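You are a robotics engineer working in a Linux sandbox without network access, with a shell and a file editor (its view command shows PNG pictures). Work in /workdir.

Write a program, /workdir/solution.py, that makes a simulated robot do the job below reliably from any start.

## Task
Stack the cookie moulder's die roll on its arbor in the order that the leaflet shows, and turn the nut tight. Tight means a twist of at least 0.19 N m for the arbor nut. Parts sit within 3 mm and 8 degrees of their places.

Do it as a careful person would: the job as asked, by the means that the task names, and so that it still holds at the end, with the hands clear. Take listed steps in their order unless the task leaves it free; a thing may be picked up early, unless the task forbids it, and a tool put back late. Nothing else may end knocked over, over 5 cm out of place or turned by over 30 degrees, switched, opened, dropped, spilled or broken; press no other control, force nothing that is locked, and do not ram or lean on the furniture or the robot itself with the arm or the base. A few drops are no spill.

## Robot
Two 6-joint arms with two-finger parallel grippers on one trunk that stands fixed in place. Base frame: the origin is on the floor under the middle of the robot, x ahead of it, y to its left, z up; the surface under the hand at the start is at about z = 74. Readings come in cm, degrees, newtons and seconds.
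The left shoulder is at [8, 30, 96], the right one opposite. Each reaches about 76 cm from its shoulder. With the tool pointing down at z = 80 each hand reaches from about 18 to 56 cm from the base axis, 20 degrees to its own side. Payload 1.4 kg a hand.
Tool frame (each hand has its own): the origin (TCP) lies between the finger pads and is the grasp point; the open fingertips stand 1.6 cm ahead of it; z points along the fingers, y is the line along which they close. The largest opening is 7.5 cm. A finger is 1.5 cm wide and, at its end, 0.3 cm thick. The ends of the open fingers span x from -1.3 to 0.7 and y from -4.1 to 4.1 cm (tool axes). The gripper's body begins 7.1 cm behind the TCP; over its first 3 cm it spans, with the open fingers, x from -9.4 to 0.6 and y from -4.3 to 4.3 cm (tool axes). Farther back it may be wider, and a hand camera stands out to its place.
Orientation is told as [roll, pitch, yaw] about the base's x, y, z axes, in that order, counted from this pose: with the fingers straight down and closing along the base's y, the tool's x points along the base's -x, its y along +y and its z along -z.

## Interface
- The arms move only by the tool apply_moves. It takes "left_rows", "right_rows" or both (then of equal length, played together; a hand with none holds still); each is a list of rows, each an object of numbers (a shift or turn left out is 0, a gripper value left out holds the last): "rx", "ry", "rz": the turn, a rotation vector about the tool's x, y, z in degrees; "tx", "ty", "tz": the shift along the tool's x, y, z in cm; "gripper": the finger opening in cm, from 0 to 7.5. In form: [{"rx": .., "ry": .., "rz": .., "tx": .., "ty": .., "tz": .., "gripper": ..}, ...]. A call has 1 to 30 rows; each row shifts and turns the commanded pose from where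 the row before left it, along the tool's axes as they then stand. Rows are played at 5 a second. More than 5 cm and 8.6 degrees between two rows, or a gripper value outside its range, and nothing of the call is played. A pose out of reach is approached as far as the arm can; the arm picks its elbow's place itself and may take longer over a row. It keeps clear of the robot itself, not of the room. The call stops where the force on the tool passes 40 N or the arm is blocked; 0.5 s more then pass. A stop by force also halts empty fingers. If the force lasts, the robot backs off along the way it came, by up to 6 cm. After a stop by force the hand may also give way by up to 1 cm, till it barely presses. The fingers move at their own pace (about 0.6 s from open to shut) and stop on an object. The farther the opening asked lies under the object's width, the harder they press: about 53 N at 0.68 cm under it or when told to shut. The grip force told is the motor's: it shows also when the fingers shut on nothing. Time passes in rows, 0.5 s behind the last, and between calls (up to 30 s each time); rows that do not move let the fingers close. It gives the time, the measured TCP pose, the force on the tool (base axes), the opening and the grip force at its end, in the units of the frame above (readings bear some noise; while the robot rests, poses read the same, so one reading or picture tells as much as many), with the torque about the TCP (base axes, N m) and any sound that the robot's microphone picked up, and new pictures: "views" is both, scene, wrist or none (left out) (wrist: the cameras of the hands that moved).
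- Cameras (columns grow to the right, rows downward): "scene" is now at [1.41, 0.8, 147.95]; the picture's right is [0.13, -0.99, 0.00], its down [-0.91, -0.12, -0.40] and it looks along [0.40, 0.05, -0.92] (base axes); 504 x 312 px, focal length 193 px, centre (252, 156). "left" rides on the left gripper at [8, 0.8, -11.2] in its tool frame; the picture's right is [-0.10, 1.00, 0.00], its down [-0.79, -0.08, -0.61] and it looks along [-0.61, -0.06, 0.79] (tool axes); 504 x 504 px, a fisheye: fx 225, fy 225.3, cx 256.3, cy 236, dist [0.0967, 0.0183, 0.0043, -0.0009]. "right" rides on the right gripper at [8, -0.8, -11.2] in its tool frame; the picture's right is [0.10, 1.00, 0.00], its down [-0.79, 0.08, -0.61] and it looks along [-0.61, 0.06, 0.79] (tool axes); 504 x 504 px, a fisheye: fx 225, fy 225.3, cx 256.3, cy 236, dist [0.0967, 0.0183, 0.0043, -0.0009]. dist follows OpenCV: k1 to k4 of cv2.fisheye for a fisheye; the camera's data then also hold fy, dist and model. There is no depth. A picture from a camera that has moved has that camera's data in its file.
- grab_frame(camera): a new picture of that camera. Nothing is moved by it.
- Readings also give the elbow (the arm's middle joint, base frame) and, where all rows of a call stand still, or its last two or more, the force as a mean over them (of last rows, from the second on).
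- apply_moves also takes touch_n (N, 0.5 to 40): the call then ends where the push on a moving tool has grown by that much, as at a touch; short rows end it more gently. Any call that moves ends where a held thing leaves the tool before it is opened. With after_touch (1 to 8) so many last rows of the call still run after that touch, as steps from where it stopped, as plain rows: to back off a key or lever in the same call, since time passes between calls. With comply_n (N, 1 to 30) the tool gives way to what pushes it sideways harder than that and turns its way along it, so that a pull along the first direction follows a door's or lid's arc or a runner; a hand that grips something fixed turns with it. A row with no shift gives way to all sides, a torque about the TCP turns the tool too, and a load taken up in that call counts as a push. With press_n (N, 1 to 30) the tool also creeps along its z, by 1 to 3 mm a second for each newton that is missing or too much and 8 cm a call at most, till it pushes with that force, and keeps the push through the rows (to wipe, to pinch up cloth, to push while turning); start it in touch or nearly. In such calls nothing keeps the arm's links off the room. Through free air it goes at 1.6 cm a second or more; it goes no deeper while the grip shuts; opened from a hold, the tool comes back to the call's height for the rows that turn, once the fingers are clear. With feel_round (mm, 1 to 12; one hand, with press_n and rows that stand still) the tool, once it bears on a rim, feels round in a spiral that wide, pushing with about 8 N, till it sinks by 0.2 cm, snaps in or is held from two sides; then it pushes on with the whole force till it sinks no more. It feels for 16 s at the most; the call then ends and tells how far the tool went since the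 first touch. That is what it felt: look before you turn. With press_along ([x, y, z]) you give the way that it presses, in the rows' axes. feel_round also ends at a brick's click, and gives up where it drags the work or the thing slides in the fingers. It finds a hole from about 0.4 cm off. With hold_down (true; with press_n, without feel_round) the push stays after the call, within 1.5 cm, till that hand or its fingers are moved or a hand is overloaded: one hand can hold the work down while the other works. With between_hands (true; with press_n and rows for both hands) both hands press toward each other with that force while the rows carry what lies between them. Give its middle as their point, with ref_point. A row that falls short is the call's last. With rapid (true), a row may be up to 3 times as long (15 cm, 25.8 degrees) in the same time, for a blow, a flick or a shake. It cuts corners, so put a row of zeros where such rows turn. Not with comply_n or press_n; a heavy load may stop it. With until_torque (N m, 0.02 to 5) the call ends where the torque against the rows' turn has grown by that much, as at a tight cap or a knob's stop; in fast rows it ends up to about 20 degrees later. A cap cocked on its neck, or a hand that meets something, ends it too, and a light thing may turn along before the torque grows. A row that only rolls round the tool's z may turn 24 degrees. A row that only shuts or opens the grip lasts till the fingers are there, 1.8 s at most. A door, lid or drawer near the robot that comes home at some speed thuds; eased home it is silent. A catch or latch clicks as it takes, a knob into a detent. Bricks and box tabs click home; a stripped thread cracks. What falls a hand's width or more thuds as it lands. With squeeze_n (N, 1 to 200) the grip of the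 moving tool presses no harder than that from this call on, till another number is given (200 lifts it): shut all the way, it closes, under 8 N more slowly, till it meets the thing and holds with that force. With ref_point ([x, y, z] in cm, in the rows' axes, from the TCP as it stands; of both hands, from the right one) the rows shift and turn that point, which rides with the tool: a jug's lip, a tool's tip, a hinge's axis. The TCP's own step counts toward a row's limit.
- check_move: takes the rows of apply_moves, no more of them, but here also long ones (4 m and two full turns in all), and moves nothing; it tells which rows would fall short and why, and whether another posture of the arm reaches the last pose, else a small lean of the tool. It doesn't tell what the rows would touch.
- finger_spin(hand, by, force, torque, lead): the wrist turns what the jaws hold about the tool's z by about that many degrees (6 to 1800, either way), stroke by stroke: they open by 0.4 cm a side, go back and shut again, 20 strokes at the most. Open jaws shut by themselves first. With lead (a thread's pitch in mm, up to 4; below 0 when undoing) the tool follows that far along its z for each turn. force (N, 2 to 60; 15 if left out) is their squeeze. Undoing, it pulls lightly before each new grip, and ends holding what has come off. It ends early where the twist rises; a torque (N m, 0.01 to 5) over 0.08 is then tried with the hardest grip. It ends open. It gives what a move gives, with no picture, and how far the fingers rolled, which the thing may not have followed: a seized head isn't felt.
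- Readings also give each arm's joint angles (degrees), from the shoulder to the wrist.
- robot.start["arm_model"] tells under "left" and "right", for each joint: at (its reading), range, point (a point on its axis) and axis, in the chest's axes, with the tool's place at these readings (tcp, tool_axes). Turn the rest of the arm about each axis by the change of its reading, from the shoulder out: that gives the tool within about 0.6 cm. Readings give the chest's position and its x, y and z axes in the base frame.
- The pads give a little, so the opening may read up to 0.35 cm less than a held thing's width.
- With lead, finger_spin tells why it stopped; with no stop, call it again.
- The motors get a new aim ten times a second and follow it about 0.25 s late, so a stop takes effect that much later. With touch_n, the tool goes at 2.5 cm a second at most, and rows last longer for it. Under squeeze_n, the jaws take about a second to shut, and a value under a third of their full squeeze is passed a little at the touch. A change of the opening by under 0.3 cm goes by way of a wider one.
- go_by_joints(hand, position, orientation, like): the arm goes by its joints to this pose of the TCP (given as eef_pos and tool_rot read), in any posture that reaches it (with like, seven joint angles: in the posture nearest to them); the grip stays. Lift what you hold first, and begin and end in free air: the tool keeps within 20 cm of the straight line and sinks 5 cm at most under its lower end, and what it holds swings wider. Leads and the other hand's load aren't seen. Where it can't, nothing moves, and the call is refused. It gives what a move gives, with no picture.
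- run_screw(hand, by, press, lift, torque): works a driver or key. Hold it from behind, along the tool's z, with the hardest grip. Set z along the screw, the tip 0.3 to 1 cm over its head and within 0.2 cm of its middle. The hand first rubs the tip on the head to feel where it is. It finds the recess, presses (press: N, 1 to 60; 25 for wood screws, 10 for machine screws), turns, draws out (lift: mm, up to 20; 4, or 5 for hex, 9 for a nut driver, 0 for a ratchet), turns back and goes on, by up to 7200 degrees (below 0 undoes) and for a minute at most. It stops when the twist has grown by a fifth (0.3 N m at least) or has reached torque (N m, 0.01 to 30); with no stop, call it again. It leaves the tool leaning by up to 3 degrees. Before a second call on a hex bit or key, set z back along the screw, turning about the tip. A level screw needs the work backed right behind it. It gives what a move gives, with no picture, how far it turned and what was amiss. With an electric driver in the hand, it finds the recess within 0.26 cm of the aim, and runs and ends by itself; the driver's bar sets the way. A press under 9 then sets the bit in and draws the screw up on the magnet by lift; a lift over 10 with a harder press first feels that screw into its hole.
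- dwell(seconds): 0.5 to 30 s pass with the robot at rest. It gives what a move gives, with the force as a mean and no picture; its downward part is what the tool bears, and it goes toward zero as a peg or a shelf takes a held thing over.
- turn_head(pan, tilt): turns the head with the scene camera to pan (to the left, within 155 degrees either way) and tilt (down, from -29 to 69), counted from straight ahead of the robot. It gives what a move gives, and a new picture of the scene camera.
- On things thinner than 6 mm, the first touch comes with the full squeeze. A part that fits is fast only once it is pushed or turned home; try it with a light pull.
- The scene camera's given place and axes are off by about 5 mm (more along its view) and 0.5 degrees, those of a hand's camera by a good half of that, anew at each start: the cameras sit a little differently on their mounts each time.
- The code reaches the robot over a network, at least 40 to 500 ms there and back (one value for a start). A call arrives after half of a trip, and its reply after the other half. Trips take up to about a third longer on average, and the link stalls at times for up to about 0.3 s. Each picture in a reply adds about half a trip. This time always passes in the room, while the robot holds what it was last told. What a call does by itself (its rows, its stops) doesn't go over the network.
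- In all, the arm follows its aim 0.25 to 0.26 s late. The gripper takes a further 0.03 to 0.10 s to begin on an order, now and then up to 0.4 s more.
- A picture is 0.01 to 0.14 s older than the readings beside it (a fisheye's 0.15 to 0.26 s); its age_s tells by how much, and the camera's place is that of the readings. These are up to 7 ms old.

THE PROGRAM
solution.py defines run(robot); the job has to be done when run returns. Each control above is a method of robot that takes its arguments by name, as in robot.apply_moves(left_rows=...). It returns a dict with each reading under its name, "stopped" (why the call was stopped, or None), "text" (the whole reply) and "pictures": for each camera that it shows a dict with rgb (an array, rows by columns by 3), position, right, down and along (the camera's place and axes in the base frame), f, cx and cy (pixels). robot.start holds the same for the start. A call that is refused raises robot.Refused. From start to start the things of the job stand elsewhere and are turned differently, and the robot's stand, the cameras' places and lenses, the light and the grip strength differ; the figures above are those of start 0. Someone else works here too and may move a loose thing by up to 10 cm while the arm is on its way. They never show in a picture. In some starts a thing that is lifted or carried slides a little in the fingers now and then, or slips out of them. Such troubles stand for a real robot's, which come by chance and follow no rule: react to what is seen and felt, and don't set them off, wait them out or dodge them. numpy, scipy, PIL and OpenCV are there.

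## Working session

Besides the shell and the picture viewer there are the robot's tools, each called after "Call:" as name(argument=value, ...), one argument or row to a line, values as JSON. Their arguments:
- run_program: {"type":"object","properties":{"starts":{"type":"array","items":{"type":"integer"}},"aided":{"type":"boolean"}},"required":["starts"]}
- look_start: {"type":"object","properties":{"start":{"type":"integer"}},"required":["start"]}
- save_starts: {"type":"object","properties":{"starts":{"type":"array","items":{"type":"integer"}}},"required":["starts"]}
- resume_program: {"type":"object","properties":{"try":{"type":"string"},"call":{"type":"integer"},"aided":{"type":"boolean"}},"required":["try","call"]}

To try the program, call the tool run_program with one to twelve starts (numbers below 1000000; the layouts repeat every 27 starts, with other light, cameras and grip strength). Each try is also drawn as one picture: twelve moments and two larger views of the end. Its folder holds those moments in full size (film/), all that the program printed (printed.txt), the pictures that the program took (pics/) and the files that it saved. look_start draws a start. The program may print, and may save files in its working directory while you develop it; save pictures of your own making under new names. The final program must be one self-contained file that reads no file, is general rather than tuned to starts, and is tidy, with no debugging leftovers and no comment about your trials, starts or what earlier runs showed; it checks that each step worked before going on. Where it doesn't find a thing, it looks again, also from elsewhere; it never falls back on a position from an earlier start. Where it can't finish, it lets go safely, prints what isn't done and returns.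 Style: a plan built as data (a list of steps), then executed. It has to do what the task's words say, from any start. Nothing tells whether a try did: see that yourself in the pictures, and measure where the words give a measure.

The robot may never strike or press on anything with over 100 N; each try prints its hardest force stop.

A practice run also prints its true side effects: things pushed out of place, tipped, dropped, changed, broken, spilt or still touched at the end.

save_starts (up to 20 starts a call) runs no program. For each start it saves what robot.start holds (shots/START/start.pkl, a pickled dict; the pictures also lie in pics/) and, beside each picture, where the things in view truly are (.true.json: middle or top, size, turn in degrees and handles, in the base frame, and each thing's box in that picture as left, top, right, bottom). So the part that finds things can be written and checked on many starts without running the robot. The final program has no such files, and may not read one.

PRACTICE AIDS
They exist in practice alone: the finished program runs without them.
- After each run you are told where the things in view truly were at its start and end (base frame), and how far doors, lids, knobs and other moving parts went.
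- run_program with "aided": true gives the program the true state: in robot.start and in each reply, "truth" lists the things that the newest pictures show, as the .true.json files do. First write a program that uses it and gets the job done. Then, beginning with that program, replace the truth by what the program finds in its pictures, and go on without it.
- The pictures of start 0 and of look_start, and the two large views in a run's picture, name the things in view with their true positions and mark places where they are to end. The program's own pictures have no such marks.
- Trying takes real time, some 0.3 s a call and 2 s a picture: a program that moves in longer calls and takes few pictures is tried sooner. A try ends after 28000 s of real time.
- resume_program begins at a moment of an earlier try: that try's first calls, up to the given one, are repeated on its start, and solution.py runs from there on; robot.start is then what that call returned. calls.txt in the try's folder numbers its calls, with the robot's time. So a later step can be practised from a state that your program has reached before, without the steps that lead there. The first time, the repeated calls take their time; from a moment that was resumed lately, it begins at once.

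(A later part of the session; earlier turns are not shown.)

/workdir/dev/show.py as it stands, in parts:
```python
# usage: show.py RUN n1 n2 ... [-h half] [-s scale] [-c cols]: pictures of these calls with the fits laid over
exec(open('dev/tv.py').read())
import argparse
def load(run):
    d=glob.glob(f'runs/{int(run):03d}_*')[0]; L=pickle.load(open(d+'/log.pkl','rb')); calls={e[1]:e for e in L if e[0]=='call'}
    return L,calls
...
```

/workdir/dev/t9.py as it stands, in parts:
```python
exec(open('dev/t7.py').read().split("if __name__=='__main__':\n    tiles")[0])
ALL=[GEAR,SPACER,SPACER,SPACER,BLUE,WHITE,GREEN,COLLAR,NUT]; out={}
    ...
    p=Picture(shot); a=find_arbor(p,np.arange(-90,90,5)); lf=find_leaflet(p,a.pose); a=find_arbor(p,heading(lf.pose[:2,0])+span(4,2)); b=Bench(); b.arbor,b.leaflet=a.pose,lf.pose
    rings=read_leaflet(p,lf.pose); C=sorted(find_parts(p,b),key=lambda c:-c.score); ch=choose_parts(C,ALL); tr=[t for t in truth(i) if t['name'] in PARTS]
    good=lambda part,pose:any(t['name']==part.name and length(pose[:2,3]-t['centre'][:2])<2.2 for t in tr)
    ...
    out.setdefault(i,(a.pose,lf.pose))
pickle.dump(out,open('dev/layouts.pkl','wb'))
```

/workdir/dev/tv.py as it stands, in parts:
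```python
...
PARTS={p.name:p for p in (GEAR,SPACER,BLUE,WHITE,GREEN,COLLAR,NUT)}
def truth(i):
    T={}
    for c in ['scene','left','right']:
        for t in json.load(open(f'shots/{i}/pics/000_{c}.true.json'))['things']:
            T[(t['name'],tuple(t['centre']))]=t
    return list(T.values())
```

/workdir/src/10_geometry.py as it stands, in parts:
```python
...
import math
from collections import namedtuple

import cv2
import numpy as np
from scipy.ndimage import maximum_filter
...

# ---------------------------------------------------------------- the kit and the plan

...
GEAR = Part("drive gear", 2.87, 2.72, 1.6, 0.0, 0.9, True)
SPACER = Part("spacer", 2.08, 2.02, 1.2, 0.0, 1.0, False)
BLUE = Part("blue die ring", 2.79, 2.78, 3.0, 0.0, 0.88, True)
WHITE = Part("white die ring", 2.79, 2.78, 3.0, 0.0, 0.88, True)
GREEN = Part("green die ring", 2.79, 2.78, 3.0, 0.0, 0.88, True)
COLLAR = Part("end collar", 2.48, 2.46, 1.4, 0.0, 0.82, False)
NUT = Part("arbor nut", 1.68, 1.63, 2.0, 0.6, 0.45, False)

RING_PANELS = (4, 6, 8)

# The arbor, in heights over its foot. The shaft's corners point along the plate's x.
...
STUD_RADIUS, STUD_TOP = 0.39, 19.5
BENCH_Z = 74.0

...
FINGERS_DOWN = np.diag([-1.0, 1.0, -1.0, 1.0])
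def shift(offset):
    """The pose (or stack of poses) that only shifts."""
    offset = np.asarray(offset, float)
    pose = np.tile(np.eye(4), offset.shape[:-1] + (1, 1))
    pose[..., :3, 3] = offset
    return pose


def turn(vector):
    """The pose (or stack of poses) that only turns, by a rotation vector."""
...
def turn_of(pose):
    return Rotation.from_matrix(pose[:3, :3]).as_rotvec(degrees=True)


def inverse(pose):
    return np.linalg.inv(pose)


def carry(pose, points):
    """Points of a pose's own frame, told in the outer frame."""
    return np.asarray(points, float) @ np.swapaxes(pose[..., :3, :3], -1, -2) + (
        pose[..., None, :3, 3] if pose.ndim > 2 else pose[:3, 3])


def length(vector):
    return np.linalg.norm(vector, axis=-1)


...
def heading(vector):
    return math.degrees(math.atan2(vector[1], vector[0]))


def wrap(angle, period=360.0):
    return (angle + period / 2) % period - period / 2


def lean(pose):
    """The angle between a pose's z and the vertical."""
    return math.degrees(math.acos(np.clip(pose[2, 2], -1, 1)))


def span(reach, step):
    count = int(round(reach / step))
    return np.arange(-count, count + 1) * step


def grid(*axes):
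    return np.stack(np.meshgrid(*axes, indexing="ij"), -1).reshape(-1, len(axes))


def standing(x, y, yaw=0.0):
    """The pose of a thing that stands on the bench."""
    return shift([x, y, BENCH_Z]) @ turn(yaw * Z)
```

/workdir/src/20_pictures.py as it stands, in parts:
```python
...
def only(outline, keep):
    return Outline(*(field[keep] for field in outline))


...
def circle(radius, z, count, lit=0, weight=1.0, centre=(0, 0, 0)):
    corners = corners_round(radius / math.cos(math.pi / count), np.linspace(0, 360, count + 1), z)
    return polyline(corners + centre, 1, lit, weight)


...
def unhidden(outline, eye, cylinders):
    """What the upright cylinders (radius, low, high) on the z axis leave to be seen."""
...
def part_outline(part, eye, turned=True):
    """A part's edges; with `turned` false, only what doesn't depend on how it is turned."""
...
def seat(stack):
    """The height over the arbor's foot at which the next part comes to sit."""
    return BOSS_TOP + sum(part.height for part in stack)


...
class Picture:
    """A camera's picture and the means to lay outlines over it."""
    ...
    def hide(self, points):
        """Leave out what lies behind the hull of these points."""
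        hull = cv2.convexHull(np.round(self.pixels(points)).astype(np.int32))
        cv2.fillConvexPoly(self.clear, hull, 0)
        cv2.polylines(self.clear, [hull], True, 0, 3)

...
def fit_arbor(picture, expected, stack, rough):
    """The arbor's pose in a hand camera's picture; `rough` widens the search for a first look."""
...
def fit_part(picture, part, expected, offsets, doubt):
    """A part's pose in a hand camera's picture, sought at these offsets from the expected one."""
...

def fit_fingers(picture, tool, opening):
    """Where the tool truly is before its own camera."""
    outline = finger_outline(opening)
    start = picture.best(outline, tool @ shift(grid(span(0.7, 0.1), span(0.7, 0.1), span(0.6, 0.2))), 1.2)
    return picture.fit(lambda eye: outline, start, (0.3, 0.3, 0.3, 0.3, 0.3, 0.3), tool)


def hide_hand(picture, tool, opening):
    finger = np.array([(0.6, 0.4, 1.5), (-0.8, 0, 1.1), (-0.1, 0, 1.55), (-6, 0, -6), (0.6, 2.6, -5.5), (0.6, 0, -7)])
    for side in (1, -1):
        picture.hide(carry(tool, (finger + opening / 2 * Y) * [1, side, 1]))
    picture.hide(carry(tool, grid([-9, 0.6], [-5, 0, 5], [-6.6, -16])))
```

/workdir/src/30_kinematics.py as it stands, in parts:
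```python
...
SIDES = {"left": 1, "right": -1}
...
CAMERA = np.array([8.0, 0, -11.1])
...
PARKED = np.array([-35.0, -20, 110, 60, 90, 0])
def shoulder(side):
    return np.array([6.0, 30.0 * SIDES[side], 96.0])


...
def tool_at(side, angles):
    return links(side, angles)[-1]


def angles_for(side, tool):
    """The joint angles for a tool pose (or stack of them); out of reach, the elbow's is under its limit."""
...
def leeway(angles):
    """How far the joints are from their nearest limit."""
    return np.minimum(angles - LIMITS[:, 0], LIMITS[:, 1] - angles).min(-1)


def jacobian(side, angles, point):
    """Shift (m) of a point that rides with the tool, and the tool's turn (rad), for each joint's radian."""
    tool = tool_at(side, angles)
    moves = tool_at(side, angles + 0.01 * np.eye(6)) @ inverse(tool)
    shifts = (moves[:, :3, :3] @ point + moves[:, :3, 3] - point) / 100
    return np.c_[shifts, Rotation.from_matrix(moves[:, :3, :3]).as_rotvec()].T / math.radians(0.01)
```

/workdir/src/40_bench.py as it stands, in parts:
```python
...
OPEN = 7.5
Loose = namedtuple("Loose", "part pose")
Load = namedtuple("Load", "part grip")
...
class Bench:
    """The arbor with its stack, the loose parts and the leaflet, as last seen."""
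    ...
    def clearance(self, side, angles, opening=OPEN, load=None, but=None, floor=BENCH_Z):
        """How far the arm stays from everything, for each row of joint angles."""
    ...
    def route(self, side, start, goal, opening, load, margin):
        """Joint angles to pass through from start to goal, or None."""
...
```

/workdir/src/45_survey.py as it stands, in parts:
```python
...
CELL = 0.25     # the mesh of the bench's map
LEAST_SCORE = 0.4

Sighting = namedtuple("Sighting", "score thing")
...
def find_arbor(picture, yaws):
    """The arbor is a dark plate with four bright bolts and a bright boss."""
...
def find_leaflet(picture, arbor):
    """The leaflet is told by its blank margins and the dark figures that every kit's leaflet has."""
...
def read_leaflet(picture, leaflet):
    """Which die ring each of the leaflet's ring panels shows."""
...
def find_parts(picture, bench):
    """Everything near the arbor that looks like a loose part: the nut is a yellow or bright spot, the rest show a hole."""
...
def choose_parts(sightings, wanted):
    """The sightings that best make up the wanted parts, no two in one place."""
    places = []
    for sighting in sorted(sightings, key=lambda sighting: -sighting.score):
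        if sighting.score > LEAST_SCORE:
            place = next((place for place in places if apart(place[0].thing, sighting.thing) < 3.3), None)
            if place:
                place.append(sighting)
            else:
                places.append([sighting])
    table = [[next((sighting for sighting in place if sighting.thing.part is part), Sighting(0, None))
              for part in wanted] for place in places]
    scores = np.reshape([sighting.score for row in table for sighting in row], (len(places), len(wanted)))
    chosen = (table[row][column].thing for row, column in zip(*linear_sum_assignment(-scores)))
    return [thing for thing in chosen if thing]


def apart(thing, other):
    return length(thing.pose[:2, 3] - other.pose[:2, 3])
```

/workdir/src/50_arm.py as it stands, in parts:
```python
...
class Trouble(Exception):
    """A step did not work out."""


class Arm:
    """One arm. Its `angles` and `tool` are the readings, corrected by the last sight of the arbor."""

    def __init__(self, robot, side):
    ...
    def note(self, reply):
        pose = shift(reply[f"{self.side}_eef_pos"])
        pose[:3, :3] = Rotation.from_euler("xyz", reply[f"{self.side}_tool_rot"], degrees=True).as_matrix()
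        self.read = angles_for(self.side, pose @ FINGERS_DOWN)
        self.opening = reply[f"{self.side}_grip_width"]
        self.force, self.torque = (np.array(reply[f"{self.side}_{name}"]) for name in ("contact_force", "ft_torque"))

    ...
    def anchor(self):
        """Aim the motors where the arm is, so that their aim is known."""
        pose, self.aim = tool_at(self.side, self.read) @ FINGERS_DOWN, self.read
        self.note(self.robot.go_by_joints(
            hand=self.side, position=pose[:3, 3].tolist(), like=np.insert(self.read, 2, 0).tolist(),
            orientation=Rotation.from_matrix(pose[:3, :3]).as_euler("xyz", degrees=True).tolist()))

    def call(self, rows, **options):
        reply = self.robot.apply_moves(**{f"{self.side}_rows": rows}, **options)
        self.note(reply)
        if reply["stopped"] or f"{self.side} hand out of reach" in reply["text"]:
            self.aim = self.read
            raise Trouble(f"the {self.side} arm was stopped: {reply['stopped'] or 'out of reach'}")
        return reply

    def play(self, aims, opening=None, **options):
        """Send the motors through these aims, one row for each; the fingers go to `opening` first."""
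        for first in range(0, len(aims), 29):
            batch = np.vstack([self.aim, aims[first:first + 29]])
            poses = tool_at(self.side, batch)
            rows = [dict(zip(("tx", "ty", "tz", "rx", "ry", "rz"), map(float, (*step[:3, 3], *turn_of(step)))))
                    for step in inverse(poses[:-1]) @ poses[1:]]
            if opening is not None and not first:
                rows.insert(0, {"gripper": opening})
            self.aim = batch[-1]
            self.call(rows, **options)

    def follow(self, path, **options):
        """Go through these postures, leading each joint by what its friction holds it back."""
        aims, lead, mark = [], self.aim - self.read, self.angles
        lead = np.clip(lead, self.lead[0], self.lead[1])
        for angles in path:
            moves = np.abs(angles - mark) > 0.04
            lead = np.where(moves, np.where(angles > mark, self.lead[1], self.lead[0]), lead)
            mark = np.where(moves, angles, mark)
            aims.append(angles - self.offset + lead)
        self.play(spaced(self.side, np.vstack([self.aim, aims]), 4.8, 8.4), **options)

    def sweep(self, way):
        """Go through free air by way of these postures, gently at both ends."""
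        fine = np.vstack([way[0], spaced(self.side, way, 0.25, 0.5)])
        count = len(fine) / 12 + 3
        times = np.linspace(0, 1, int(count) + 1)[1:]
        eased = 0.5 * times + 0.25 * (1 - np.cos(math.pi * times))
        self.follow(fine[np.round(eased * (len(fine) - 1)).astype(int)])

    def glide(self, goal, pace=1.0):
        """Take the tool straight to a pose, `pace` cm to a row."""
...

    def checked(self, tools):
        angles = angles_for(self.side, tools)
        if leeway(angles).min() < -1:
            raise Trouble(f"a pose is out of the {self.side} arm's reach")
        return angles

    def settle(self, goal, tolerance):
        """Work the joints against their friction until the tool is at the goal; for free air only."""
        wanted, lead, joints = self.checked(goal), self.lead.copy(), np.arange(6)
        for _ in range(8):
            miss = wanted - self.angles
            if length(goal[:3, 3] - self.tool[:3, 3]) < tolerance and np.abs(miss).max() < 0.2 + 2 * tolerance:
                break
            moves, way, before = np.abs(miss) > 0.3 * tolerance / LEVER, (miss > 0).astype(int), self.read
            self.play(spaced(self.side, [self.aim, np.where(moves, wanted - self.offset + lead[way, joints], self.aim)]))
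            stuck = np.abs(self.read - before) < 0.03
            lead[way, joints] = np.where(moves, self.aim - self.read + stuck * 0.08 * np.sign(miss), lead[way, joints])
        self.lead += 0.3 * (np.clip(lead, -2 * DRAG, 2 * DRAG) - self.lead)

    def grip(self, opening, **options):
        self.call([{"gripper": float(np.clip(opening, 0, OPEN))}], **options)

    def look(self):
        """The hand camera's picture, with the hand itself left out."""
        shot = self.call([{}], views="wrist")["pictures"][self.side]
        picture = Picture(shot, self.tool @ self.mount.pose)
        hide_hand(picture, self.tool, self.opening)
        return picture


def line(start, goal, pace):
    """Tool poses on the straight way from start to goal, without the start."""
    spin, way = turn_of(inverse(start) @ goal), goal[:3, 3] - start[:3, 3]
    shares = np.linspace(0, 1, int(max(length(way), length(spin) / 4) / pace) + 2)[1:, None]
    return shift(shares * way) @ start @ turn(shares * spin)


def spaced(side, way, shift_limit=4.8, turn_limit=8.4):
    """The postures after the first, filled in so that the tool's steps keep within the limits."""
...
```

```bash
cd /workdir; python3 - <<'E'
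s=open('src/30_kinematics.py').read()
s=s[:s.index("\n\ndef jacobian")]
open('src/30_kinematics.py','w').write(s)

s=open('src/50_arm.py').read()
a=s.index("    def call(self"); b=s.index("    def checked")
s=s[:a]+'''    def call(self, rows, **options):
        reply = self.robot.apply_moves(**{f"{self.side}_rows": rows}, **options)
        self.note(reply)
        if reply["stopped"] or f"{self.side} hand out of reach" in reply["text"]:
            self.aim = self.read
            raise Stopped(f"the {self.side} arm was stopped: {reply['stopped'] or 'out of reach'}")
        return reply

    def play(self, aims, opening=None, **options):
        """Send the motors through these aims, one row for each; the fingers go to `opening` first."""
        for first in range(0, len(aims), 29):
            batch = np.vstack([self.aim, aims[first:first + 29]])
            poses = tool_at(self.side, batch)
            rows = [dict(zip(("tx", "ty", "tz", "rx", "ry", "rz"), map(float, (*step[:3, 3], *turn_of(step)))))
                    for step in inverse(poses[:-1]) @ poses[1:]]
            if opening is not None and not first:
                rows.insert(0, {"gripper": opening})
            self.aim = batch[-1]
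            self.call(rows, **options)

    def follow(self, path, free=False, **options):
        """Go through these postures, leading each joint by what its friction holds it back.

        After a way through `free` air, a share of what was missed goes into the next move.
        """
        aims, mark = [], self.angles
        lead = np.clip(self.aim - self.read, self.lead[0], self.lead[1])
        for angles in path:
            moves = np.abs(angles - mark) > 0.04
            lead = np.where(moves, np.where(angles > mark, self.lead[1], self.lead[0]), lead)
            mark = np.where(moves, angles, mark)
            aims.append(angles - self.offset + lead)
        self.play(spaced(self.side, np.vstack([self.aim, aims])), **options)
        if free:
            self.aim = self.aim + 0.3 * (self.angles - path[-1])

    def sweep(self, way):
        """Go through free air by way of these postures, gently at both ends."""
        fine = np.vstack([way[0], spaced(self.side, way, 0.25, 0.5)])
        times = np.linspace(0, 1, len(fine) // 12 + 4)[1:]
        eased = 0.5 * times + 0.25 * (1 - np.cos(math.pi * times))
        self.follow(fine[np.round(eased * (len(fine) - 1)).astype(int)], free=True)

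    def glide(self, goal, pace=1.0, **options):
        """Take the tool straight to a pose, `pace` cm to a row."""
        self.follow(self.checked(line(self.tool, goal, pace)), **options)

'''+s[b:]
s=s.replace('''    """A step did not work out."""
''','''    """A step did not work out."""


class Stopped(Trouble):
    """The robot ended a move early."""
''')
s=s.replace("def settle(self, goal, tolerance):","def settle(self, goal, tolerance, rounds):").replace("for _ in range(8):","for _ in range(rounds):")
s=s.replace('''    def grip(self''','''    def holds(self, part):
        return abs(self.opening + 0.2 - 2 * part.radius) < 0.45

    def grip(self''')
open('src/50_arm.py','w').write(s)

s=open('src/20_pictures.py').read()
s=s.replace('''def fit_fingers(''','''def fit_stacked(picture, arbor, stack):
    """How high on the arbor the last part of the stack is."""
    part, low = stack[-1], seat(stack[:-1])

    def outline_at(eye):
        rim = part_outline(part, eye, turned=False)
        return unhidden(only(rim, length(rim.points[:, :2]) > part.bore + 0.5), eye, [(part.bore, 0, part.height + 4)])

    heights = np.arange(low - 0.8, STUD_TOP + 0.3, 0.1)
    poses = arbor @ shift(heights[:, None] * Z)
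    scores = np.concatenate([picture.scores(outline_at(picture.eye(batch[0])), batch, 0.8)
                             for batch in np.array_split(poses, 6)])
    return picture.fit(outline_at, poses[np.argmax(scores)], (0.3, 0.3, 0.1, 0.04, 0.04, 0.5), reaches=(2, 1.5, 1.2))


def fit_fingers(''')
s=s.replace('''def hide_hand(''','''def hide_part(picture, part, pose):
    picture.hide(carry(pose, np.concatenate([circle(part.radius, z, 16).points for z in (0, part.height)])))


def hide_hand(''')
open('src/20_pictures.py','w').write(s)

s=open('src/10_geometry.py').read()
s=s.replace("RING_PANELS = (4, 6, 8)\n",'''# The leaflet's panels 2 to 10 each add a part. Which die ring goes where is read off the leaflet.
PANELS = {2: GEAR, 3: SPACER, 5: SPACER, 7: SPACER, 9: COLLAR, 10: NUT}
RING_PANELS = (4, 6, 8)
''').replace("the kit and the plan","the kit").replace("BENCH_Z = 74.0","PITCH = 0.15\nBENCH_Z = 74.0")
open('src/10_geometry.py','w').write(s)
E
cat > src/70_job.py <<'E'


# ---------------------------------------------------------------- the job's steps

Grasp = namedtuple("Grasp", "cost arm thing azimuth tilt")
Stroke = namedtuple("Stroke", "cost arm grip yaws")

FINGERTIP = np.array([(0.7, 0, 1.5), (-0.1, 0, 1.6)])
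NUT_RESTS = STUD_TOP - 0.7      # the nut's height on the stud before its thread takes
TIGHT = 0.3                     # N m beyond the joints' friction; the task asks for 0.19


def grasp_pose(part, pose, azimuth, tilt):
    """The tool's pose on a level part: fingers at its rim, leaning `tilt` from the `azimuth` side."""
    facing_way = turn(np.asarray(azimuth, float)[..., None] * Z) @ turn(-tilt * Y) @ FINGERS_DOWN
    depth = min(part.height - max(part.under, 0.2), 2.0)
    pinch = np.array([-0.1, 0, 1.1]) if depth < 1.5 else np.array([-0.3, 0, 0.5])
    lowest = carry(turn(-tilt * Y) @ FINGERS_DOWN, FINGERTIP - pinch)[:, 2].min()
    return shift(pose[:3, 3] + (part.height - depth - lowest) * Z) @ facing_way @ shift(-pinch)


def opening_for(part):
    return min(2 * part.radius + 2.2, OPEN)


def hover_height(part, grip):
    """How high a held part has to be for the hand's camera to see the stud's tip under it."""
    eye = carry(inverse(grip), CAMERA)
    return STUD_TOP + 0.5 + (part.radius + STUD_RADIUS) * eye[2] / (length(eye[:2]) - part.radius)


def longest_run(flags):
    """The slice of the longest stretch of true flags."""
    edges = np.flatnonzero(np.diff(np.r_[0, flags, 0])).reshape(-1, 2)
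    return slice(*max(edges, key=np.ptp, default=(0, 0)))


class Job:
    def __init__(self, robot):
        self.robot, self.bench = robot, Bench()
        self.arms = [Arm(robot, side) for side in SIDES]
        self.order, self.pan = [], 0
        self.spots, self.mistaken, self.failed = [], [], []
        self.surveyed = False

    # -------- getting about

    def travel(self, arm, goal):
        """Take the arm to these joint angles, clear of everything."""
        for margin in (3.0, 2.0, 1.2, 0.4):
            way = self.bench.route(arm.side, arm.angles, goal, arm.opening, arm.load, margin)
            if way is not None:
                return arm.sweep(way)
        raise Trouble(f"there is no free way for the {arm.side} arm")

    def park(self, but=None):
        for arm in self.arms:
            if arm is not but and np.abs(arm.read - PARKED).max() > 12:
                self.travel(arm, PARKED + arm.offset)

    def call_up(self, arm):
        """Make room for this arm, and see that its readings are corrected."""
        self.park(but=arm)
        if not arm.sighted and self.lookout(arm, 0) is not None:
            self.view_arbor(arm, 0)

    def on_arbor(self, grip, height, yaw):
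        """The tool's pose that holds a part on the arbor's axis."""
        return self.bench.arbor @ shift(height * Z) @ turn(np.asarray(yaw, float)[..., None] * Z) @ inverse(grip)

    def held_at(self, arm, grip):
        """The pose in the arbor's frame of what is held with this grip."""
        return inverse(self.bench.arbor) @ arm.tool @ grip

    def arbor_costs(self, side, part, grip, yaws):
        """How awkward it is to put a part on at each of these yaws."""
        hover, low = (angles_for(side, self.on_arbor(grip, height, yaws))
                      for height in (hover_height(part, grip), STUD_TOP - 6))
        room = np.minimum(leeway(hover), leeway(low))
        return np.where(room < 4, np.inf, 0.02 * np.abs(hover[:, 5]) + 20 / np.maximum(room, 1))

    # -------- looking

    def head_view(self, pan):
        return Picture(self.robot.turn_head(pan=pan, tilt=62)["pictures"]["scene"])

    def sight_arbor(self, arm, picture):
        """Correct the arm's readings, and the picture's pose, by where the picture shows the arbor."""
        for rough in ((False, True) if arm.sighted else (True,)):
            fit = fit_arbor(picture, self.bench.arbor, self.bench.stack, rough)
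            if fit.found > 0.5:
                arm.offset = angles_for(arm.side, self.bench.arbor @ inverse(fit.pose) @ arm.tool) - arm.read
                arm.sighted, picture.pose = True, arm.tool @ arm.mount.pose
                return picture
        raise Trouble("the arbor is not to be made out")

    def sight_load(self, arm, picture):
        """See how the part sits in the fingers."""
        part, grip = arm.load
        middle, axes = shift(part.height / 2 * Z), grip[:3, :3]
        slides = shift(grid(span(0.9, 0.1), span(0.1, 0.1), span(0.9, 0.1)) @ axes)
        tips = middle @ turn(span(12, 4)[:, None] * axes[1]) @ inverse(middle)
        fit = fit_part(picture, part, arm.tool @ grip, (slides @ tips[:, None]).reshape(-1, 4, 4), (3, 3, 3, 0.5, 0.5, 0.5))
        if fit.found < 0.5:
            raise Trouble(f"the {part.name} is not to be made out in the hand")
        arm.load = Load(part, inverse(arm.tool) @ fit.pose)
        hide_part(picture, part, fit.pose)

    def sight_loose(self, arm, thing, reach):
        """The pose of a loose part before the hand, sought within `reach` of where it was."""
        offsets = shift(grid(span(reach, 0.15), span(reach, 0.15), span(0.6, 0.6)))
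        fit = fit_part(arm.look(), thing.part, thing.pose, offsets, (0.7, 0.7, 1, 2, 2, 1))
        if fit.found < 0.55:
            self.mistaken.append(thing)
            raise Trouble(f"the {thing.part.name} is not where it was")
        return fit.pose

    def lookout(self, arm, aside):
        """Joint angles from which the hand's camera overlooks the arbor, or None."""
        foot = self.bench.arbor[:3, 3]
        facing_way = shift(foot + (STUD_TOP + 5) * Z) @ turn(heading(foot - shoulder(arm.side)) * Z)
        for tilt in (20, 25, 30, 35, 40, 45):
            angles = angles_for(arm.side, facing_way @ shift([-2, aside, 0]) @ turn(-3 * aside * Z) @ turn(-tilt * Y)
                                @ FINGERS_DOWN)
            if leeway(angles) > 5 and self.bench.clearance(arm.side, angles)[0] > 2:
                return angles
        return None

    def view_arbor(self, arm, aside):
        self.travel(arm, self.lookout(arm, aside))
        return self.sight_arbor(arm, arm.look())

    def hand_views(self):
        """Pictures of the arbor and the bench round it from the hands, the nearer hand first."""
        for arm in sorted(self.arms, key=lambda arm: length(arm.tool[:3, 3] - self.bench.arbor[:3, 3])):
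            for aside in (0, 12, -12):
                if self.lookout(arm, aside) is not None:
                    self.park(but=arm)
                    try:
                        yield self.view_arbor(arm, aside)
                    except Stopped:
                        raise
                    except Trouble:
                        continue

    def clear_view(self):
        for arm in self.arms:
            arm.anchor()
            arm.glide(shift(max(BENCH_Z + STUD_TOP + 5 - arm.tool[2, 3], 0) * Z) @ arm.tool, 2.5)
            arm.sweep([arm.angles, PARKED])

    def find_kit(self):
        """Find the arbor and the leaflet behind it, and read the order of the parts."""
        for self.pan in (0, -25, 25, -55, 55):
            picture = self.head_view(self.pan)
            leaflet = find_leaflet(picture, find_arbor(picture, np.arange(-90, 90, 5)).pose)
            arbor = find_arbor(picture, heading(leaflet.pose[:2, 0]) + span(4, 2))
            rings = read_leaflet(picture, leaflet.pose)
            if arbor.found > 0.65 and leaflet.found > 0.42 and rings:
                self.bench.arbor, self.bench.leaflet = arbor.pose, leaflet.pose
                self.order = [part for _, part in sorted({**PANELS, **rings}.items())]
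                return
        raise Trouble("the arbor and its leaflet are not to be found")

    def survey(self):
        """Find the parts that are still loose; where the next one doesn't show, look from the hands too."""
        wanted, sightings = self.order[len(self.bench.stack):], []
        self.park()
        for picture in chain([self.head_view(self.pan)], self.hand_views()):
            for count, part in enumerate(self.bench.stack):
                hide_part(picture, part, self.bench.arbor @ shift(seat(self.bench.stack[:count]) * Z))
            for score, thing in find_parts(picture, self.bench):
                misses = sum(other.part is thing.part and apart(thing, other) < 1.5 for other in self.mistaken)
                sightings.append(Sighting(score - 0.2 * misses, thing))
            chosen = choose_parts(sightings, wanted)
            self.bench.loose = [sighting.thing for sighting in chosen]
            if any(thing.part is wanted[0] and score > SURE_SCORE for score, thing in chosen):
                break
        if not any(thing.part is wanted[0] for thing in self.bench.loose):
            raise Trouble(f"the {wanted[0].name} is not to be found")
        self.spots = self.spots or [thing.pose[:2, 3] for thing in self.bench.loose]
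        self.surveyed = True

    # -------- picking up and setting down

    def grasps(self, arm, thing, for_arbor=True):
        """The ways to take a loose part, and with `for_arbor` only those in which it can go on the arbor."""
        azimuths = heading(thing.pose[:3, 3] - shoulder(arm.side)) + span(100, 10)
        for tilt in range(10, 46, 5):
            tools = grasp_pose(thing.part, thing.pose, azimuths, tilt)
            postures = [angles_for(arm.side, tools @ shift(-back * Z)) for back in (0, 3.5, 7)]
            rooms = np.min([leeway(angles) for angles in postures], 0)
            gaps = np.min([self.bench.clearance(arm.side, angles, opening_for(thing.part), but=thing, floor=0)
                           for angles in postures], 0)
            costs = 0.1 * abs(tilt - 20) + 0.015 * np.abs(postures[0][:, 5])
            if for_arbor:
                costs += np.sort(self.arbor_costs(arm.side, thing.part, inverse(tools[0]) @ thing.pose, span(180, 10)))[5]
            for azimuth, room, gap, cost in zip(azimuths, rooms, gaps, costs):
                if room > 4 and gap > 0 and cost < np.inf:
                    yield Grasp(cost + 20 / room + 6 / np.clip(gap, 0.1, 4), arm, thing, azimuth, tilt)

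    def best_grasp(self, part, for_arbor):
        """The handiest grasp on a part of this kind, by an arm that is at work and unlike those that failed."""
        def burden(grasp):
            alike = sum(other.arm is grasp.arm and apart(other.thing, grasp.thing) < 2
                        and abs(other.azimuth - grasp.azimuth) < 25 for other in self.failed)
            return grasp.cost + 3 * alike + 1.5 * (np.abs(grasp.arm.read - PARKED).max() < 12)

        return min((grasp for thing in self.bench.loose if thing.part is part for arm in self.arms
                    for grasp in self.grasps(arm, thing, for_arbor)), key=burden, default=None)

    def fetch(self, part):
        """Pick a part up for the arbor, first moving it if it lies where that can't be done."""
        if not self.surveyed or not any(thing.part is part for thing in self.bench.loose):
            self.survey()
        grasp = self.best_grasp(part, True)
        if grasp is None:
            self.set_down(self.pick(self.best_grasp(part, False)))
            self.survey()
            grasp = self.best_grasp(part, True)
        return self.pick(grasp)

    def pick(self, grasp):
        if grasp is None:
            raise Trouble("neither hand can get at the part")
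        _, arm, thing, azimuth, tilt = grasp
        part, pose = thing
        self.call_up(arm)
        self.failed.append(grasp)
        arm.grip(opening_for(part))
        self.travel(arm, angles_for(arm.side, grasp_pose(part, pose, azimuth, tilt) @ shift(-7 * Z)))
        pose = self.sight_loose(arm, thing, 2.5)
        arm.glide(grasp_pose(part, pose, azimuth, tilt) @ shift(-2.5 * Z), 1.5, free=True)
        pose = self.sight_loose(arm, Loose(part, pose), 0.6)
        goal = grasp_pose(part, pose, azimuth, tilt)
        arm.glide(shift(0.1 * Z) @ goal, 0.7)
        arm.settle(goal, 0.15, 2)
        grip = inverse(arm.tool) @ pose
        grip[1, 3] = 0
        arm.grip(0, squeeze_n=40)
        if not arm.holds(part):
            raise Trouble(f"the fingers missed the {part.name}")
        arm.load = Load(part, grip)
        self.bench.loose = [other for other in self.bench.loose if other is not thing]
        arm.glide(shift(1.5 * Z) @ arm.tool @ shift(-5 * Z), 1.0)
        self.failed.pop()
        return arm

    def set_down(self, arm):
        """Set the held part on a free piece of the bench, one from which it can go on the arbor if there is any."""
        part, grip = arm.load
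        places = [(a + b) / 2 for a in self.spots for b in self.spots]
        yaws, best = span(180, 15), (np.inf, None)
        for place in places:
            tools = standing(*place) @ turn(yaws[:, None] * Z) @ inverse(grip)
            low, high = (angles_for(arm.side, shift(rise * Z) @ tools) for rise in (0, 5))
            gaps = self.bench.clearance(arm.side, low, opening_for(part), arm.load, floor=0)
            room = np.minimum(np.minimum(leeway(low), leeway(high)) / 4, gaps)
            if room.max() > 1:
                onward = [grasp.cost for other in self.arms for grasp in self.grasps(other, Loose(part, standing(*place)))]
                best = min(best, (min(onward, default=99) + 10 / room.max(), tools[np.argmax(room)]), key=lambda way: way[0])
        if best[1] is None:
            raise Trouble(f"there is no room to set the {part.name} down")
        self.travel(arm, angles_for(arm.side, shift(5 * Z) @ best[1]))
        arm.glide(shift(-0.2 * Z) @ best[1], 0.5)
        self.bench.loose.append(Loose(part, arm.tool @ grip))
        arm.load, self.surveyed = None, False
        arm.grip(opening_for(part))
        arm.glide(shift(5 * Z) @ best[1], 1.5)

    # -------- putting parts on

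    def hover(self, arm):
        """Bring the held part over the stud, and tell the yaw at which it is to go on."""
        part = arm.load.part
        yaws = np.arange(30, 360, 60) if part.hexed else span(180, 5)
        yaw = yaws[np.argmin(self.arbor_costs(arm.side, part, arm.load.grip, yaws))]
        self.travel(arm, arm.checked(self.on_arbor(arm.load.grip, hover_height(*arm.load), yaw)))
        for _ in range(4):
            picture = arm.look()
            self.sight_load(arm, picture)
            self.sight_arbor(arm, picture)
            goal = self.on_arbor(arm.load.grip, hover_height(*arm.load), yaw)
            away = inverse(goal) @ arm.tool
            if length(away[:3, 3]) < 0.7 and length(turn_of(away)) < 2.5:
                return yaw
            arm.glide(goal, free=True)
        raise Trouble(f"the {part.name} does not come to rest over the stud")

    def slide_on(self, arm):
        """Lead the held part down the shaft as far as the hand can go, and let it slide home."""
        yaw = self.hover(arm)
        part, grip = arm.load
        arm.glide(self.on_arbor(grip, STUD_TOP + 0.6, yaw), 0.6, free=True)
        arm.settle(self.on_arbor(grip, STUD_TOP + 0.4, yaw), 0.12, 4)
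        heights, tip = np.arange(STUD_TOP, 0, -0.1), carry(self.bench.arbor, STUD_TOP * Z)
        clear = [carry(inverse(self.on_arbor(grip, height, yaw)), tip)[2] > -6.1 for height in heights]
        lowest = max(heights[clear].min(), seat(self.bench.stack) + 0.1)
        for height in np.linspace(STUD_TOP, lowest, math.ceil((STUD_TOP - lowest) / 1.4) + 1)[1:]:
            for twist in (0, 0, 4, -4, 8, -8, 14, -14):
                arm.glide(self.on_arbor(grip, height, yaw + twist), 0.45)
                if self.held_at(arm, grip)[2, 3] < height + 0.6:
                    break
            else:
                raise Trouble(f"the {part.name} sticks on the arbor")
        self.leave_on(arm)
        arm.grip(opening_for(part))
        arm.glide(self.on_arbor(grip, STUD_TOP + 4, yaw), 1.5)

    def start_nut(self, arm):
        """Set the nut on the stud and turn it till its thread has taken."""
        yaw = self.hover(arm)
        grip = arm.load.grip
        arm.glide(self.on_arbor(grip, STUD_TOP + 0.6, yaw), 0.5, free=True)
        arm.settle(self.on_arbor(grip, STUD_TOP + 0.4, yaw), 0.07, 8)
        for aside in 0.2 * np.array([0 * X, 0 * X, X, Y, -X, -Y]):
            arm.glide(shift(aside) @ self.on_arbor(grip, NUT_RESTS - 0.2, yaw), 0.2)
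            if self.held_at(arm, grip)[2, 3] < NUT_RESTS + 0.3:
                break
        else:
            raise Trouble("the nut does not go onto the stud")
        self.leave_on(arm)
        path = angles_for(arm.side, self.on_arbor(grip, NUT_RESTS - 0.1, yaw - np.arange(0, 91, 7.5)))
        path = path[:max(np.cumprod(leeway(path) > 3).sum(), 1)]
        arm.follow(path)
        arm.grip(opening_for(NUT))
        arm.glide(shift(3 * Z) @ arm.tool)

    def leave_on(self, arm):
        self.bench.stack.append(arm.load.part)
        arm.load = None

    def stacked_height(self, arm=None):
        """How high on the arbor its last part is seen, first by this arm from where it is; None if nowhere."""
        pictures = self.hand_views()
        if arm:
            with suppress(Trouble):
                pictures = chain([self.sight_arbor(arm, arm.look())], pictures)
        for picture in islice(pictures, 3):
            fit = fit_stacked(picture, self.bench.arbor, self.bench.stack)
            if fit.found > 0.55:
                return (inverse(self.bench.arbor) @ fit.pose)[2, 3]
        return None

    def put_on(self, panel_number):
        """Put the part of one of the leaflet's panels on the arbor, and see that it is there."""
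        stack, below = self.bench.stack, self.order[:panel_number - 2]
        part, arm = self.order[len(below)], None
        if len(stack) == len(below):
            arm = next((arm for arm in self.arms if arm.load), None) or self.fetch(part)
            (self.start_nut if part is NUT else self.slide_on)(arm)
        height = self.stacked_height(None if part is NUT else arm)
        if height is None:
            stack.pop()
            raise Trouble(f"the {part.name} is not on the arbor")
        if height > (NUT_RESTS if part is NUT else seat(below)) + 0.45:
            raise Trouble(f"the {part.name} has not gone home")

    # -------- turning the nut

    def strokes(self, height):
        """The ways to turn the nut: with which arm and grip, and through which yaws."""
        yaws = np.arange(270, -270, -7.5)
        for arm in self.arms:
            for tilt in range(10, 46, 5):
                grip = inverse(grasp_pose(NUT, np.eye(4), 0, tilt))
                low, high = (angles_for(arm.side, self.on_arbor(grip, height + rise, yaws)) for rise in (-1, 3))
                room = np.minimum(leeway(low), leeway(high))
                free = longest_run((room > 6) & (self.bench.clearance(arm.side, low) > 0.3))
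                spare = max(free.stop - free.start - 24, 0)
                chosen = yaws[free][spare // 2:][:24]
                if len(chosen) > 5:
                    yield Stroke(0.1 * abs(tilt - 15) + 240 / len(chosen) + 20 / room[free].max(), arm, grip, chosen)

    def tighten(self):
        """Turn the nut down stroke by stroke till it is tight, and see that it sits on the collar."""
        home, height = seat(self.bench.stack[:-1]), self.stacked_height()
        stroke = min(self.strokes(height or home), key=lambda stroke: stroke.cost, default=None)
        if height is None or stroke is None:
            raise Trouble("the nut is out of sight or reach")
        _, arm, grip, yaws = stroke
        middle, opening = len(yaws) // 2, 2 * NUT.radius + 1.5
        self.call_up(arm)
        arm.grip(opening)
        self.travel(arm, angles_for(arm.side, self.on_arbor(grip, STUD_TOP + 3.5, yaws[middle])))
        self.sight_arbor(arm, arm.look())
        arm.glide(self.on_arbor(grip, height + 0.1, yaws[middle]), 0.6, free=True)
        arm.settle(self.on_arbor(grip, height, yaws[middle]), 0.12, 4)
        back = yaws[middle::-1]
        for _ in range(int(10 * 360 / np.ptp(yaws))):
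            arm.follow(arm.checked(self.on_arbor(grip, height, back)), free=True, opening=opening)
            height = max(height - PITCH * np.ptp(yaws) / 360, home)
            try:
                arm.follow(arm.checked(self.on_arbor(grip, height, yaws)), opening=0, squeeze_n=35, until_torque=0.25)
                resists = arm.torque[2] > TIGHT
            except Stopped:
                resists = True
            if not arm.holds(NUT):
                raise Trouble("the fingers missed the nut")
            if resists and self.nut_is_tight(arm, grip, height, opening):
                break
            yaw = heading(self.held_at(arm, grip)[:2, 0])
            back = yaws[np.argmin(np.abs(wrap(yaws - yaw)))::-1]
        else:
            raise Trouble("the nut does not come tight")
        arm.grip(opening)
        arm.glide(shift(4 * Z) @ arm.tool)
        height = self.stacked_height()
        if height is None or height > home + 0.35:
            raise Trouble("the nut does not sit on the collar")

    def nut_is_tight(self, arm, grip, height, opening):
        """Compare the twist of a short turn with open fingers to that of one with the nut in them."""
        arm.grip(opening)
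        arm.anchor()
        yaw = heading(self.held_at(arm, grip)[:2, 0])
        arm.follow(arm.checked(self.on_arbor(grip, height, yaw + np.array([5, 10, 14, 11, 8]))))
        idle = arm.torque[2]
        arm.follow(arm.checked(self.on_arbor(grip, height, yaw + np.array([6, 4, 2, 0]))), opening=0, squeeze_n=35)
        return arm.torque[2] - idle > TIGHT

    # -------- when a step goes wrong

    def recover(self, keep_hold):
        """Bring both hands into free air, with a held part only if `keep_hold`, and look anew."""
        self.surveyed = False
        for arm in self.arms:
            if arm.load:
                part, grip = arm.load
                held = self.held_at(arm, grip)
                over_arbor = length(held[:2, 3]) < 1.5
                if arm.holds(part):
                    arm.anchor()
                    if over_arbor and held[2, 3] < STUD_TOP + 2:
                        arm.glide(self.on_arbor(grip, STUD_TOP + 2.5, heading(held[:2, 0])), 0.7)
                    if not keep_hold:
                        self.set_down(arm)
                    continue
                if over_arbor:
                    self.leave_on(arm)
                arm.load = None
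            arm.grip(max(arm.opening, opening_for(COLLAR)))
            arm.anchor()


# ---------------------------------------------------------------- the plan

Step = namedtuple("Step", "name action arguments", defaults=[()])

PLAN = [Step("take the hands out of the head's view", Job.clear_view),
        Step("find the arbor and read the leaflet", Job.find_kit),
        Step("find the loose parts", Job.survey),
        *(Step(f"put on the part of panel {number}", Job.put_on, (number,)) for number in range(2, 11)),
        Step("turn the nut tight", Job.tighten),
        Step("take the hands clear", Job.park)]
TRIES = 6


def run(robot):
    job = Job(robot)
    for done, step in enumerate(PLAN):
        for attempt in range(TRIES):
            try:
                if attempt:
                    job.recover(keep_hold=attempt % 2 == 1)
                step.action(job, *step.arguments)
                break
            except (Trouble, robot.Refused) as trouble:
                print(f"{step.name}: {trouble}")
        else:
            with suppress(Trouble, robot.Refused):
                job.recover(keep_hold=False)
                job.park()
            print("Not done:", "; ".join(step.name for step in PLAN[done:]))
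            return
    print("The die roll is stacked and its nut is tight.")
E
python3 - <<'E'
s=open('/workdir/src/10_geometry.py').read()
s=s.replace("from collections import namedtuple\n","from collections import namedtuple\nfrom contextlib import suppress\nfrom itertools import chain, islice\n")
open('/workdir/src/10_geometry.py','w').write(s)
s=open('/workdir/src/45_survey.py').read()
s=s.replace("LEAST_SCORE = 0.4","LEAST_SCORE, SURE_SCORE = 0.4, 0.66")
s=s.replace('''    chosen = (table[row][column].thing for row, column in zip(*linear_sum_assignment(-scores)))
    return [thing for thing in chosen if thing]''','''    chosen = (table[row][column] for row, column in zip(*linear_sum_assignment(-scores)))
    return [sighting for sighting in chosen if sighting.thing]''')
open('/workdir/src/45_survey.py','w').write(s)
s=open('/workdir/dev/t9.py').read()
s=s.replace("ch=choose_parts(C,ALL);","ch=[c.thing for c in choose_parts(C,ALL)];")
open('/workdir/dev/t9.py','w').write(s)
E
cat > dev/t11.py <<'E'
# offline feasibility
exec(open('dev/tv.py').read())
exec(open('src/50_arm.py').read()+open('src/70_job.py').read())
lay=pickle.load(open('dev/layouts.pkl','rb'))
ALL=[GEAR,SPACER,BLUE,SPACER,WHITE,SPACER,GREEN,COLLAR,NUT]
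def mkjob(i):
    job=Job.__new__(Job); job.bench=b=Bench(); b.arbor,b.leaflet=lay[i]; job.failed=[]; job.arms=[]
    for side in SIDES:
        a=Arm.__new__(Arm); a.side=side; a.read=PARKED.copy(); a.offset=np.zeros(6); a.load=None; a.opening=7.5; job.arms.append(a)
    b.loose=[Loose(PARTS[t['name']],standing(*t['centre'][:2])) for t in truth(i) if t['name'] in PARTS]
    job.spots=[t.pose[:2,3] for t in b.loose]
    return job
if __name__=='__main__':
  for i in sorted(lay):
    if i>26: continue
    t0=time.time(); job=mkjob(i); b=job.bench; out=[]
    for part in ALL:
        g=job.best_grasp(part,True)
        if g is None: out.append('NONE-'+part.name[:3]+('(%d)'%sum(t.part is part for t in b.loose))+('+' if job.best_grasp(part,False) else '')); b.stack.append(part); continue
        arm=g.arm
        for o in job.arms:
            if o is not arm: o.read=PARKED.copy()
        tool=grasp_pose(part,g.thing.pose,g.azimuth,g.tilt); pre=angles_for(arm.side,tool@shift(-7*Z)); flag=''
        def go(goal,op):
            global flag
            for m in (3,2,1.2,.4):
                if b.route(arm.side,arm.read,goal,op,arm.load,m) is not None: break
            else: m=-1
            if m<2: flag+='!%g'%m
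            arm.read=goal
        go(pre,opening_for(part)); grip=inverse(tool)@g.thing.pose; arm.load=Load(part,grip); b.loose=[t for t in b.loose if t is not g.thing]
        arm.read=angles_for(arm.side,shift(1.5*Z)@tool@shift(-5*Z))
        yaws=np.arange(30,360,60) if part.hexed else span(180,5); c=job.arbor_costs(arm.side,part,grip,yaws); yaw=yaws[np.argmin(c)]
        if np.isinf(c.min()): flag+='Y'
        go(angles_for(arm.side,job.on_arbor(grip,hover_height(part,grip),yaw)),2*part.radius); arm.load=None; b.stack.append(part)
        out.append('%s%d:%.0f%s'%(arm.side[0],g.tilt,g.cost,flag))
    st=min(job.strokes(18.7),key=lambda s:s.cost,default=None)
    print(i,b.arbor[:2,3].round(),*out,'| nut',st and (st.arm.side[0],round(lean(inverse(st.grip)@FINGERS_DOWN)),float(np.ptp(st.yaws))),'look',''.join('x-'[job.lookout(a,k) is None] for a in job.arms for k in (0,12,-12)),'%.0fs'%(time.time()-t0))
E
python3 dev/t11.py
```

```text
0 [ 47. -14.] r20:4 r20:4 r20:4 r20:4 r25:4 r20:4 r35:5 r20:3 r20:7 | nut ('r', 35, 150.0) look x--xxx 3s
1 [47.  1.] l25:4 l25:4 l25:14 l25:4 l25:5 r30:5 r30:4 r25:4 r25:5 | nut ('l', 45, 135.0) look xxxxxx 2s
2 [48.  6.] l25:5 l25:4 l25:4 l25:5 l25:4 l45:6 l25:4 l25:4 l25:4 | nut ('l', 40, 135.0) look xxxxxx 3s
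3 [47.  7.] l25:4 l20:4 l25:7 l20:4 l25:4 l45:6 l30:4 l25:4 l25:4 | nut ('l', 30, 135.0) look xxxxxx 2s
4 [47. -3.] r25:4 r25:4 r35:6 r25:5 l35:6 r45:27 r25:4 r35:7 r25:4 | nut ('r', 35, 127.5) look xxxxxx 3s
5 [53.  0.] l35:6 l35:5 l35:5 l35:6 l35:5 r35:5 r40:5 r35:5 NONE-arb(1) | nut ('l', 45, 97.5) look xxxxxx 3s
6 [53.  0.] r35:5 r35:5 l40:5 r35:5 l40:5 NONE-spa(1) l40:5 r40:7 r35:5 | nut ('l', 45, 97.5) look xxxxxx 3s
7 [48. -4.] r25:4 r25:4 r25:4 r25:4 r40:5 r25:5 r35:5 r25:4 r25:4 | nut ('r', 35, 127.5) look xxxxxx 3s
8 [47.  0.] l30:4 l25:4 l30:4 l30:4 l30:5 r30:6 r30:5 r25:4 r30:4 | nut ('r', 45, 135.0) look xxxxxx 3s
9 [47.  6.] l25:4 l25:4 l25:5 l25:4 l25:4 l35:8 l25:4 l30:5 l25:4 | nut ('l', 35, 135.0) look xxxxxx 3s
10 [45.  5.] l25:4 l20:4 l25:4 l20:4 l25:6 l20:9 l25:4 l20:5 l25:6 | nut ('l', 35, 135.0) look xxxxxx 3s
11 [56. -9.] r35:5 r35:5 r35:5 r35:5 r35:6 r35:6 r35:5 r35:5 r35:5 | nut ('r', 45, 105.0) look x--xxx 3s
12 [47.  1.] r30:4 r30:4 r35:5 r25:4 l30:5 r30:5 l30:4 l25:4 l25:4 | nut ('l', 35, 127.5) look xxxxxx 2s
14 [52.  7.] l35:6 l30:4 l30:5 l30:4 l30:4 l30:4 l30:5 l30:5 l25:4 | nut ('l', 45, 127.5) look xxxx-- 2s
15 [47.  2.] r30:4 r30:4 l30:4 l25:4 l30:4 l30:5 l30:4 l25:4 l25:4 | nut ('l', 35, 127.5) look xxxxxx 2s
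16 [53.  6.] l30:5 l30:5 l30:5 r45:7 r45:6 NONE-spa(1) l30:4 l30:4 l35:7 | nut ('l', 45, 127.5) look xxxx-- 2s
17 [47.  7.] l25:4 l25:4 l25:4 l20:4 l25:4 l30:8 l25:4 l30:5 l25:4 | nut ('l', 35, 135.0) look xxxxxx 2s
18 [47. -4.] l35:5 l30:5 l35:5 r25:4 r25:5 r25:5 r25:5 r25:4 r30:4 | nut ('r', 35, 127.5) look xxxxxx 2s
19 [47. -3.] r25:4 r25:4 r25:4 r25:4 r35:5 l30:5 l30:4 l30:4 r25:4 | nut ('r', 35, 127.5) look xxxxxx 2s
20 [ 44. -30.] r20:5 r20:4 r35:5 r20:4 r20:4 r20:4 r25:4 r20:3 r30:9 | nut ('r', 15, 165.0) look ---xxx 2s
21 [52.  7.] l30:5 l30:4 l30:4 l30:7 l30:7 r45:25 l30:4 l30:5 l30:4 | nut ('l', 45, 127.5) look xxxx-- 1s
22 [47. -3.] l30:5 l30:5 l30:5 l30:5 r30:5 r25:4 r30:4 r25:5 l30:5 | nut ('r', 35, 127.5) look xxxxxx 2s
23 [46. -4.] r25:4 r25:4 r40:5 r20:4 r35:6 r20:5 r30:4 r25:4 r20:4 | nut ('r', 45, 142.5) look xxxxxx 2s
24 [ 44. -28.] r20:3 r20:3 r40:6 r20:4 r15:10 r15:6 r20:4 r20:4 r30:5 | nut ('r', 15, 172.5) look ---xxx 2s
25 [47.  0.] l25:5 l25:4 l30:4 l25:4 l45:6 r25:7 r30:5 r25:4 r25:4 | nut ('l', 40, 127.5) look xxxxxx 1s
26 [52. 11.] l25:4 l25:4 l25:5 l25:4 l30:5 l25:6 l30:4 l30:4 l25:4 | nut ('l', 45, 135.0) look xxxx-- 2s
```

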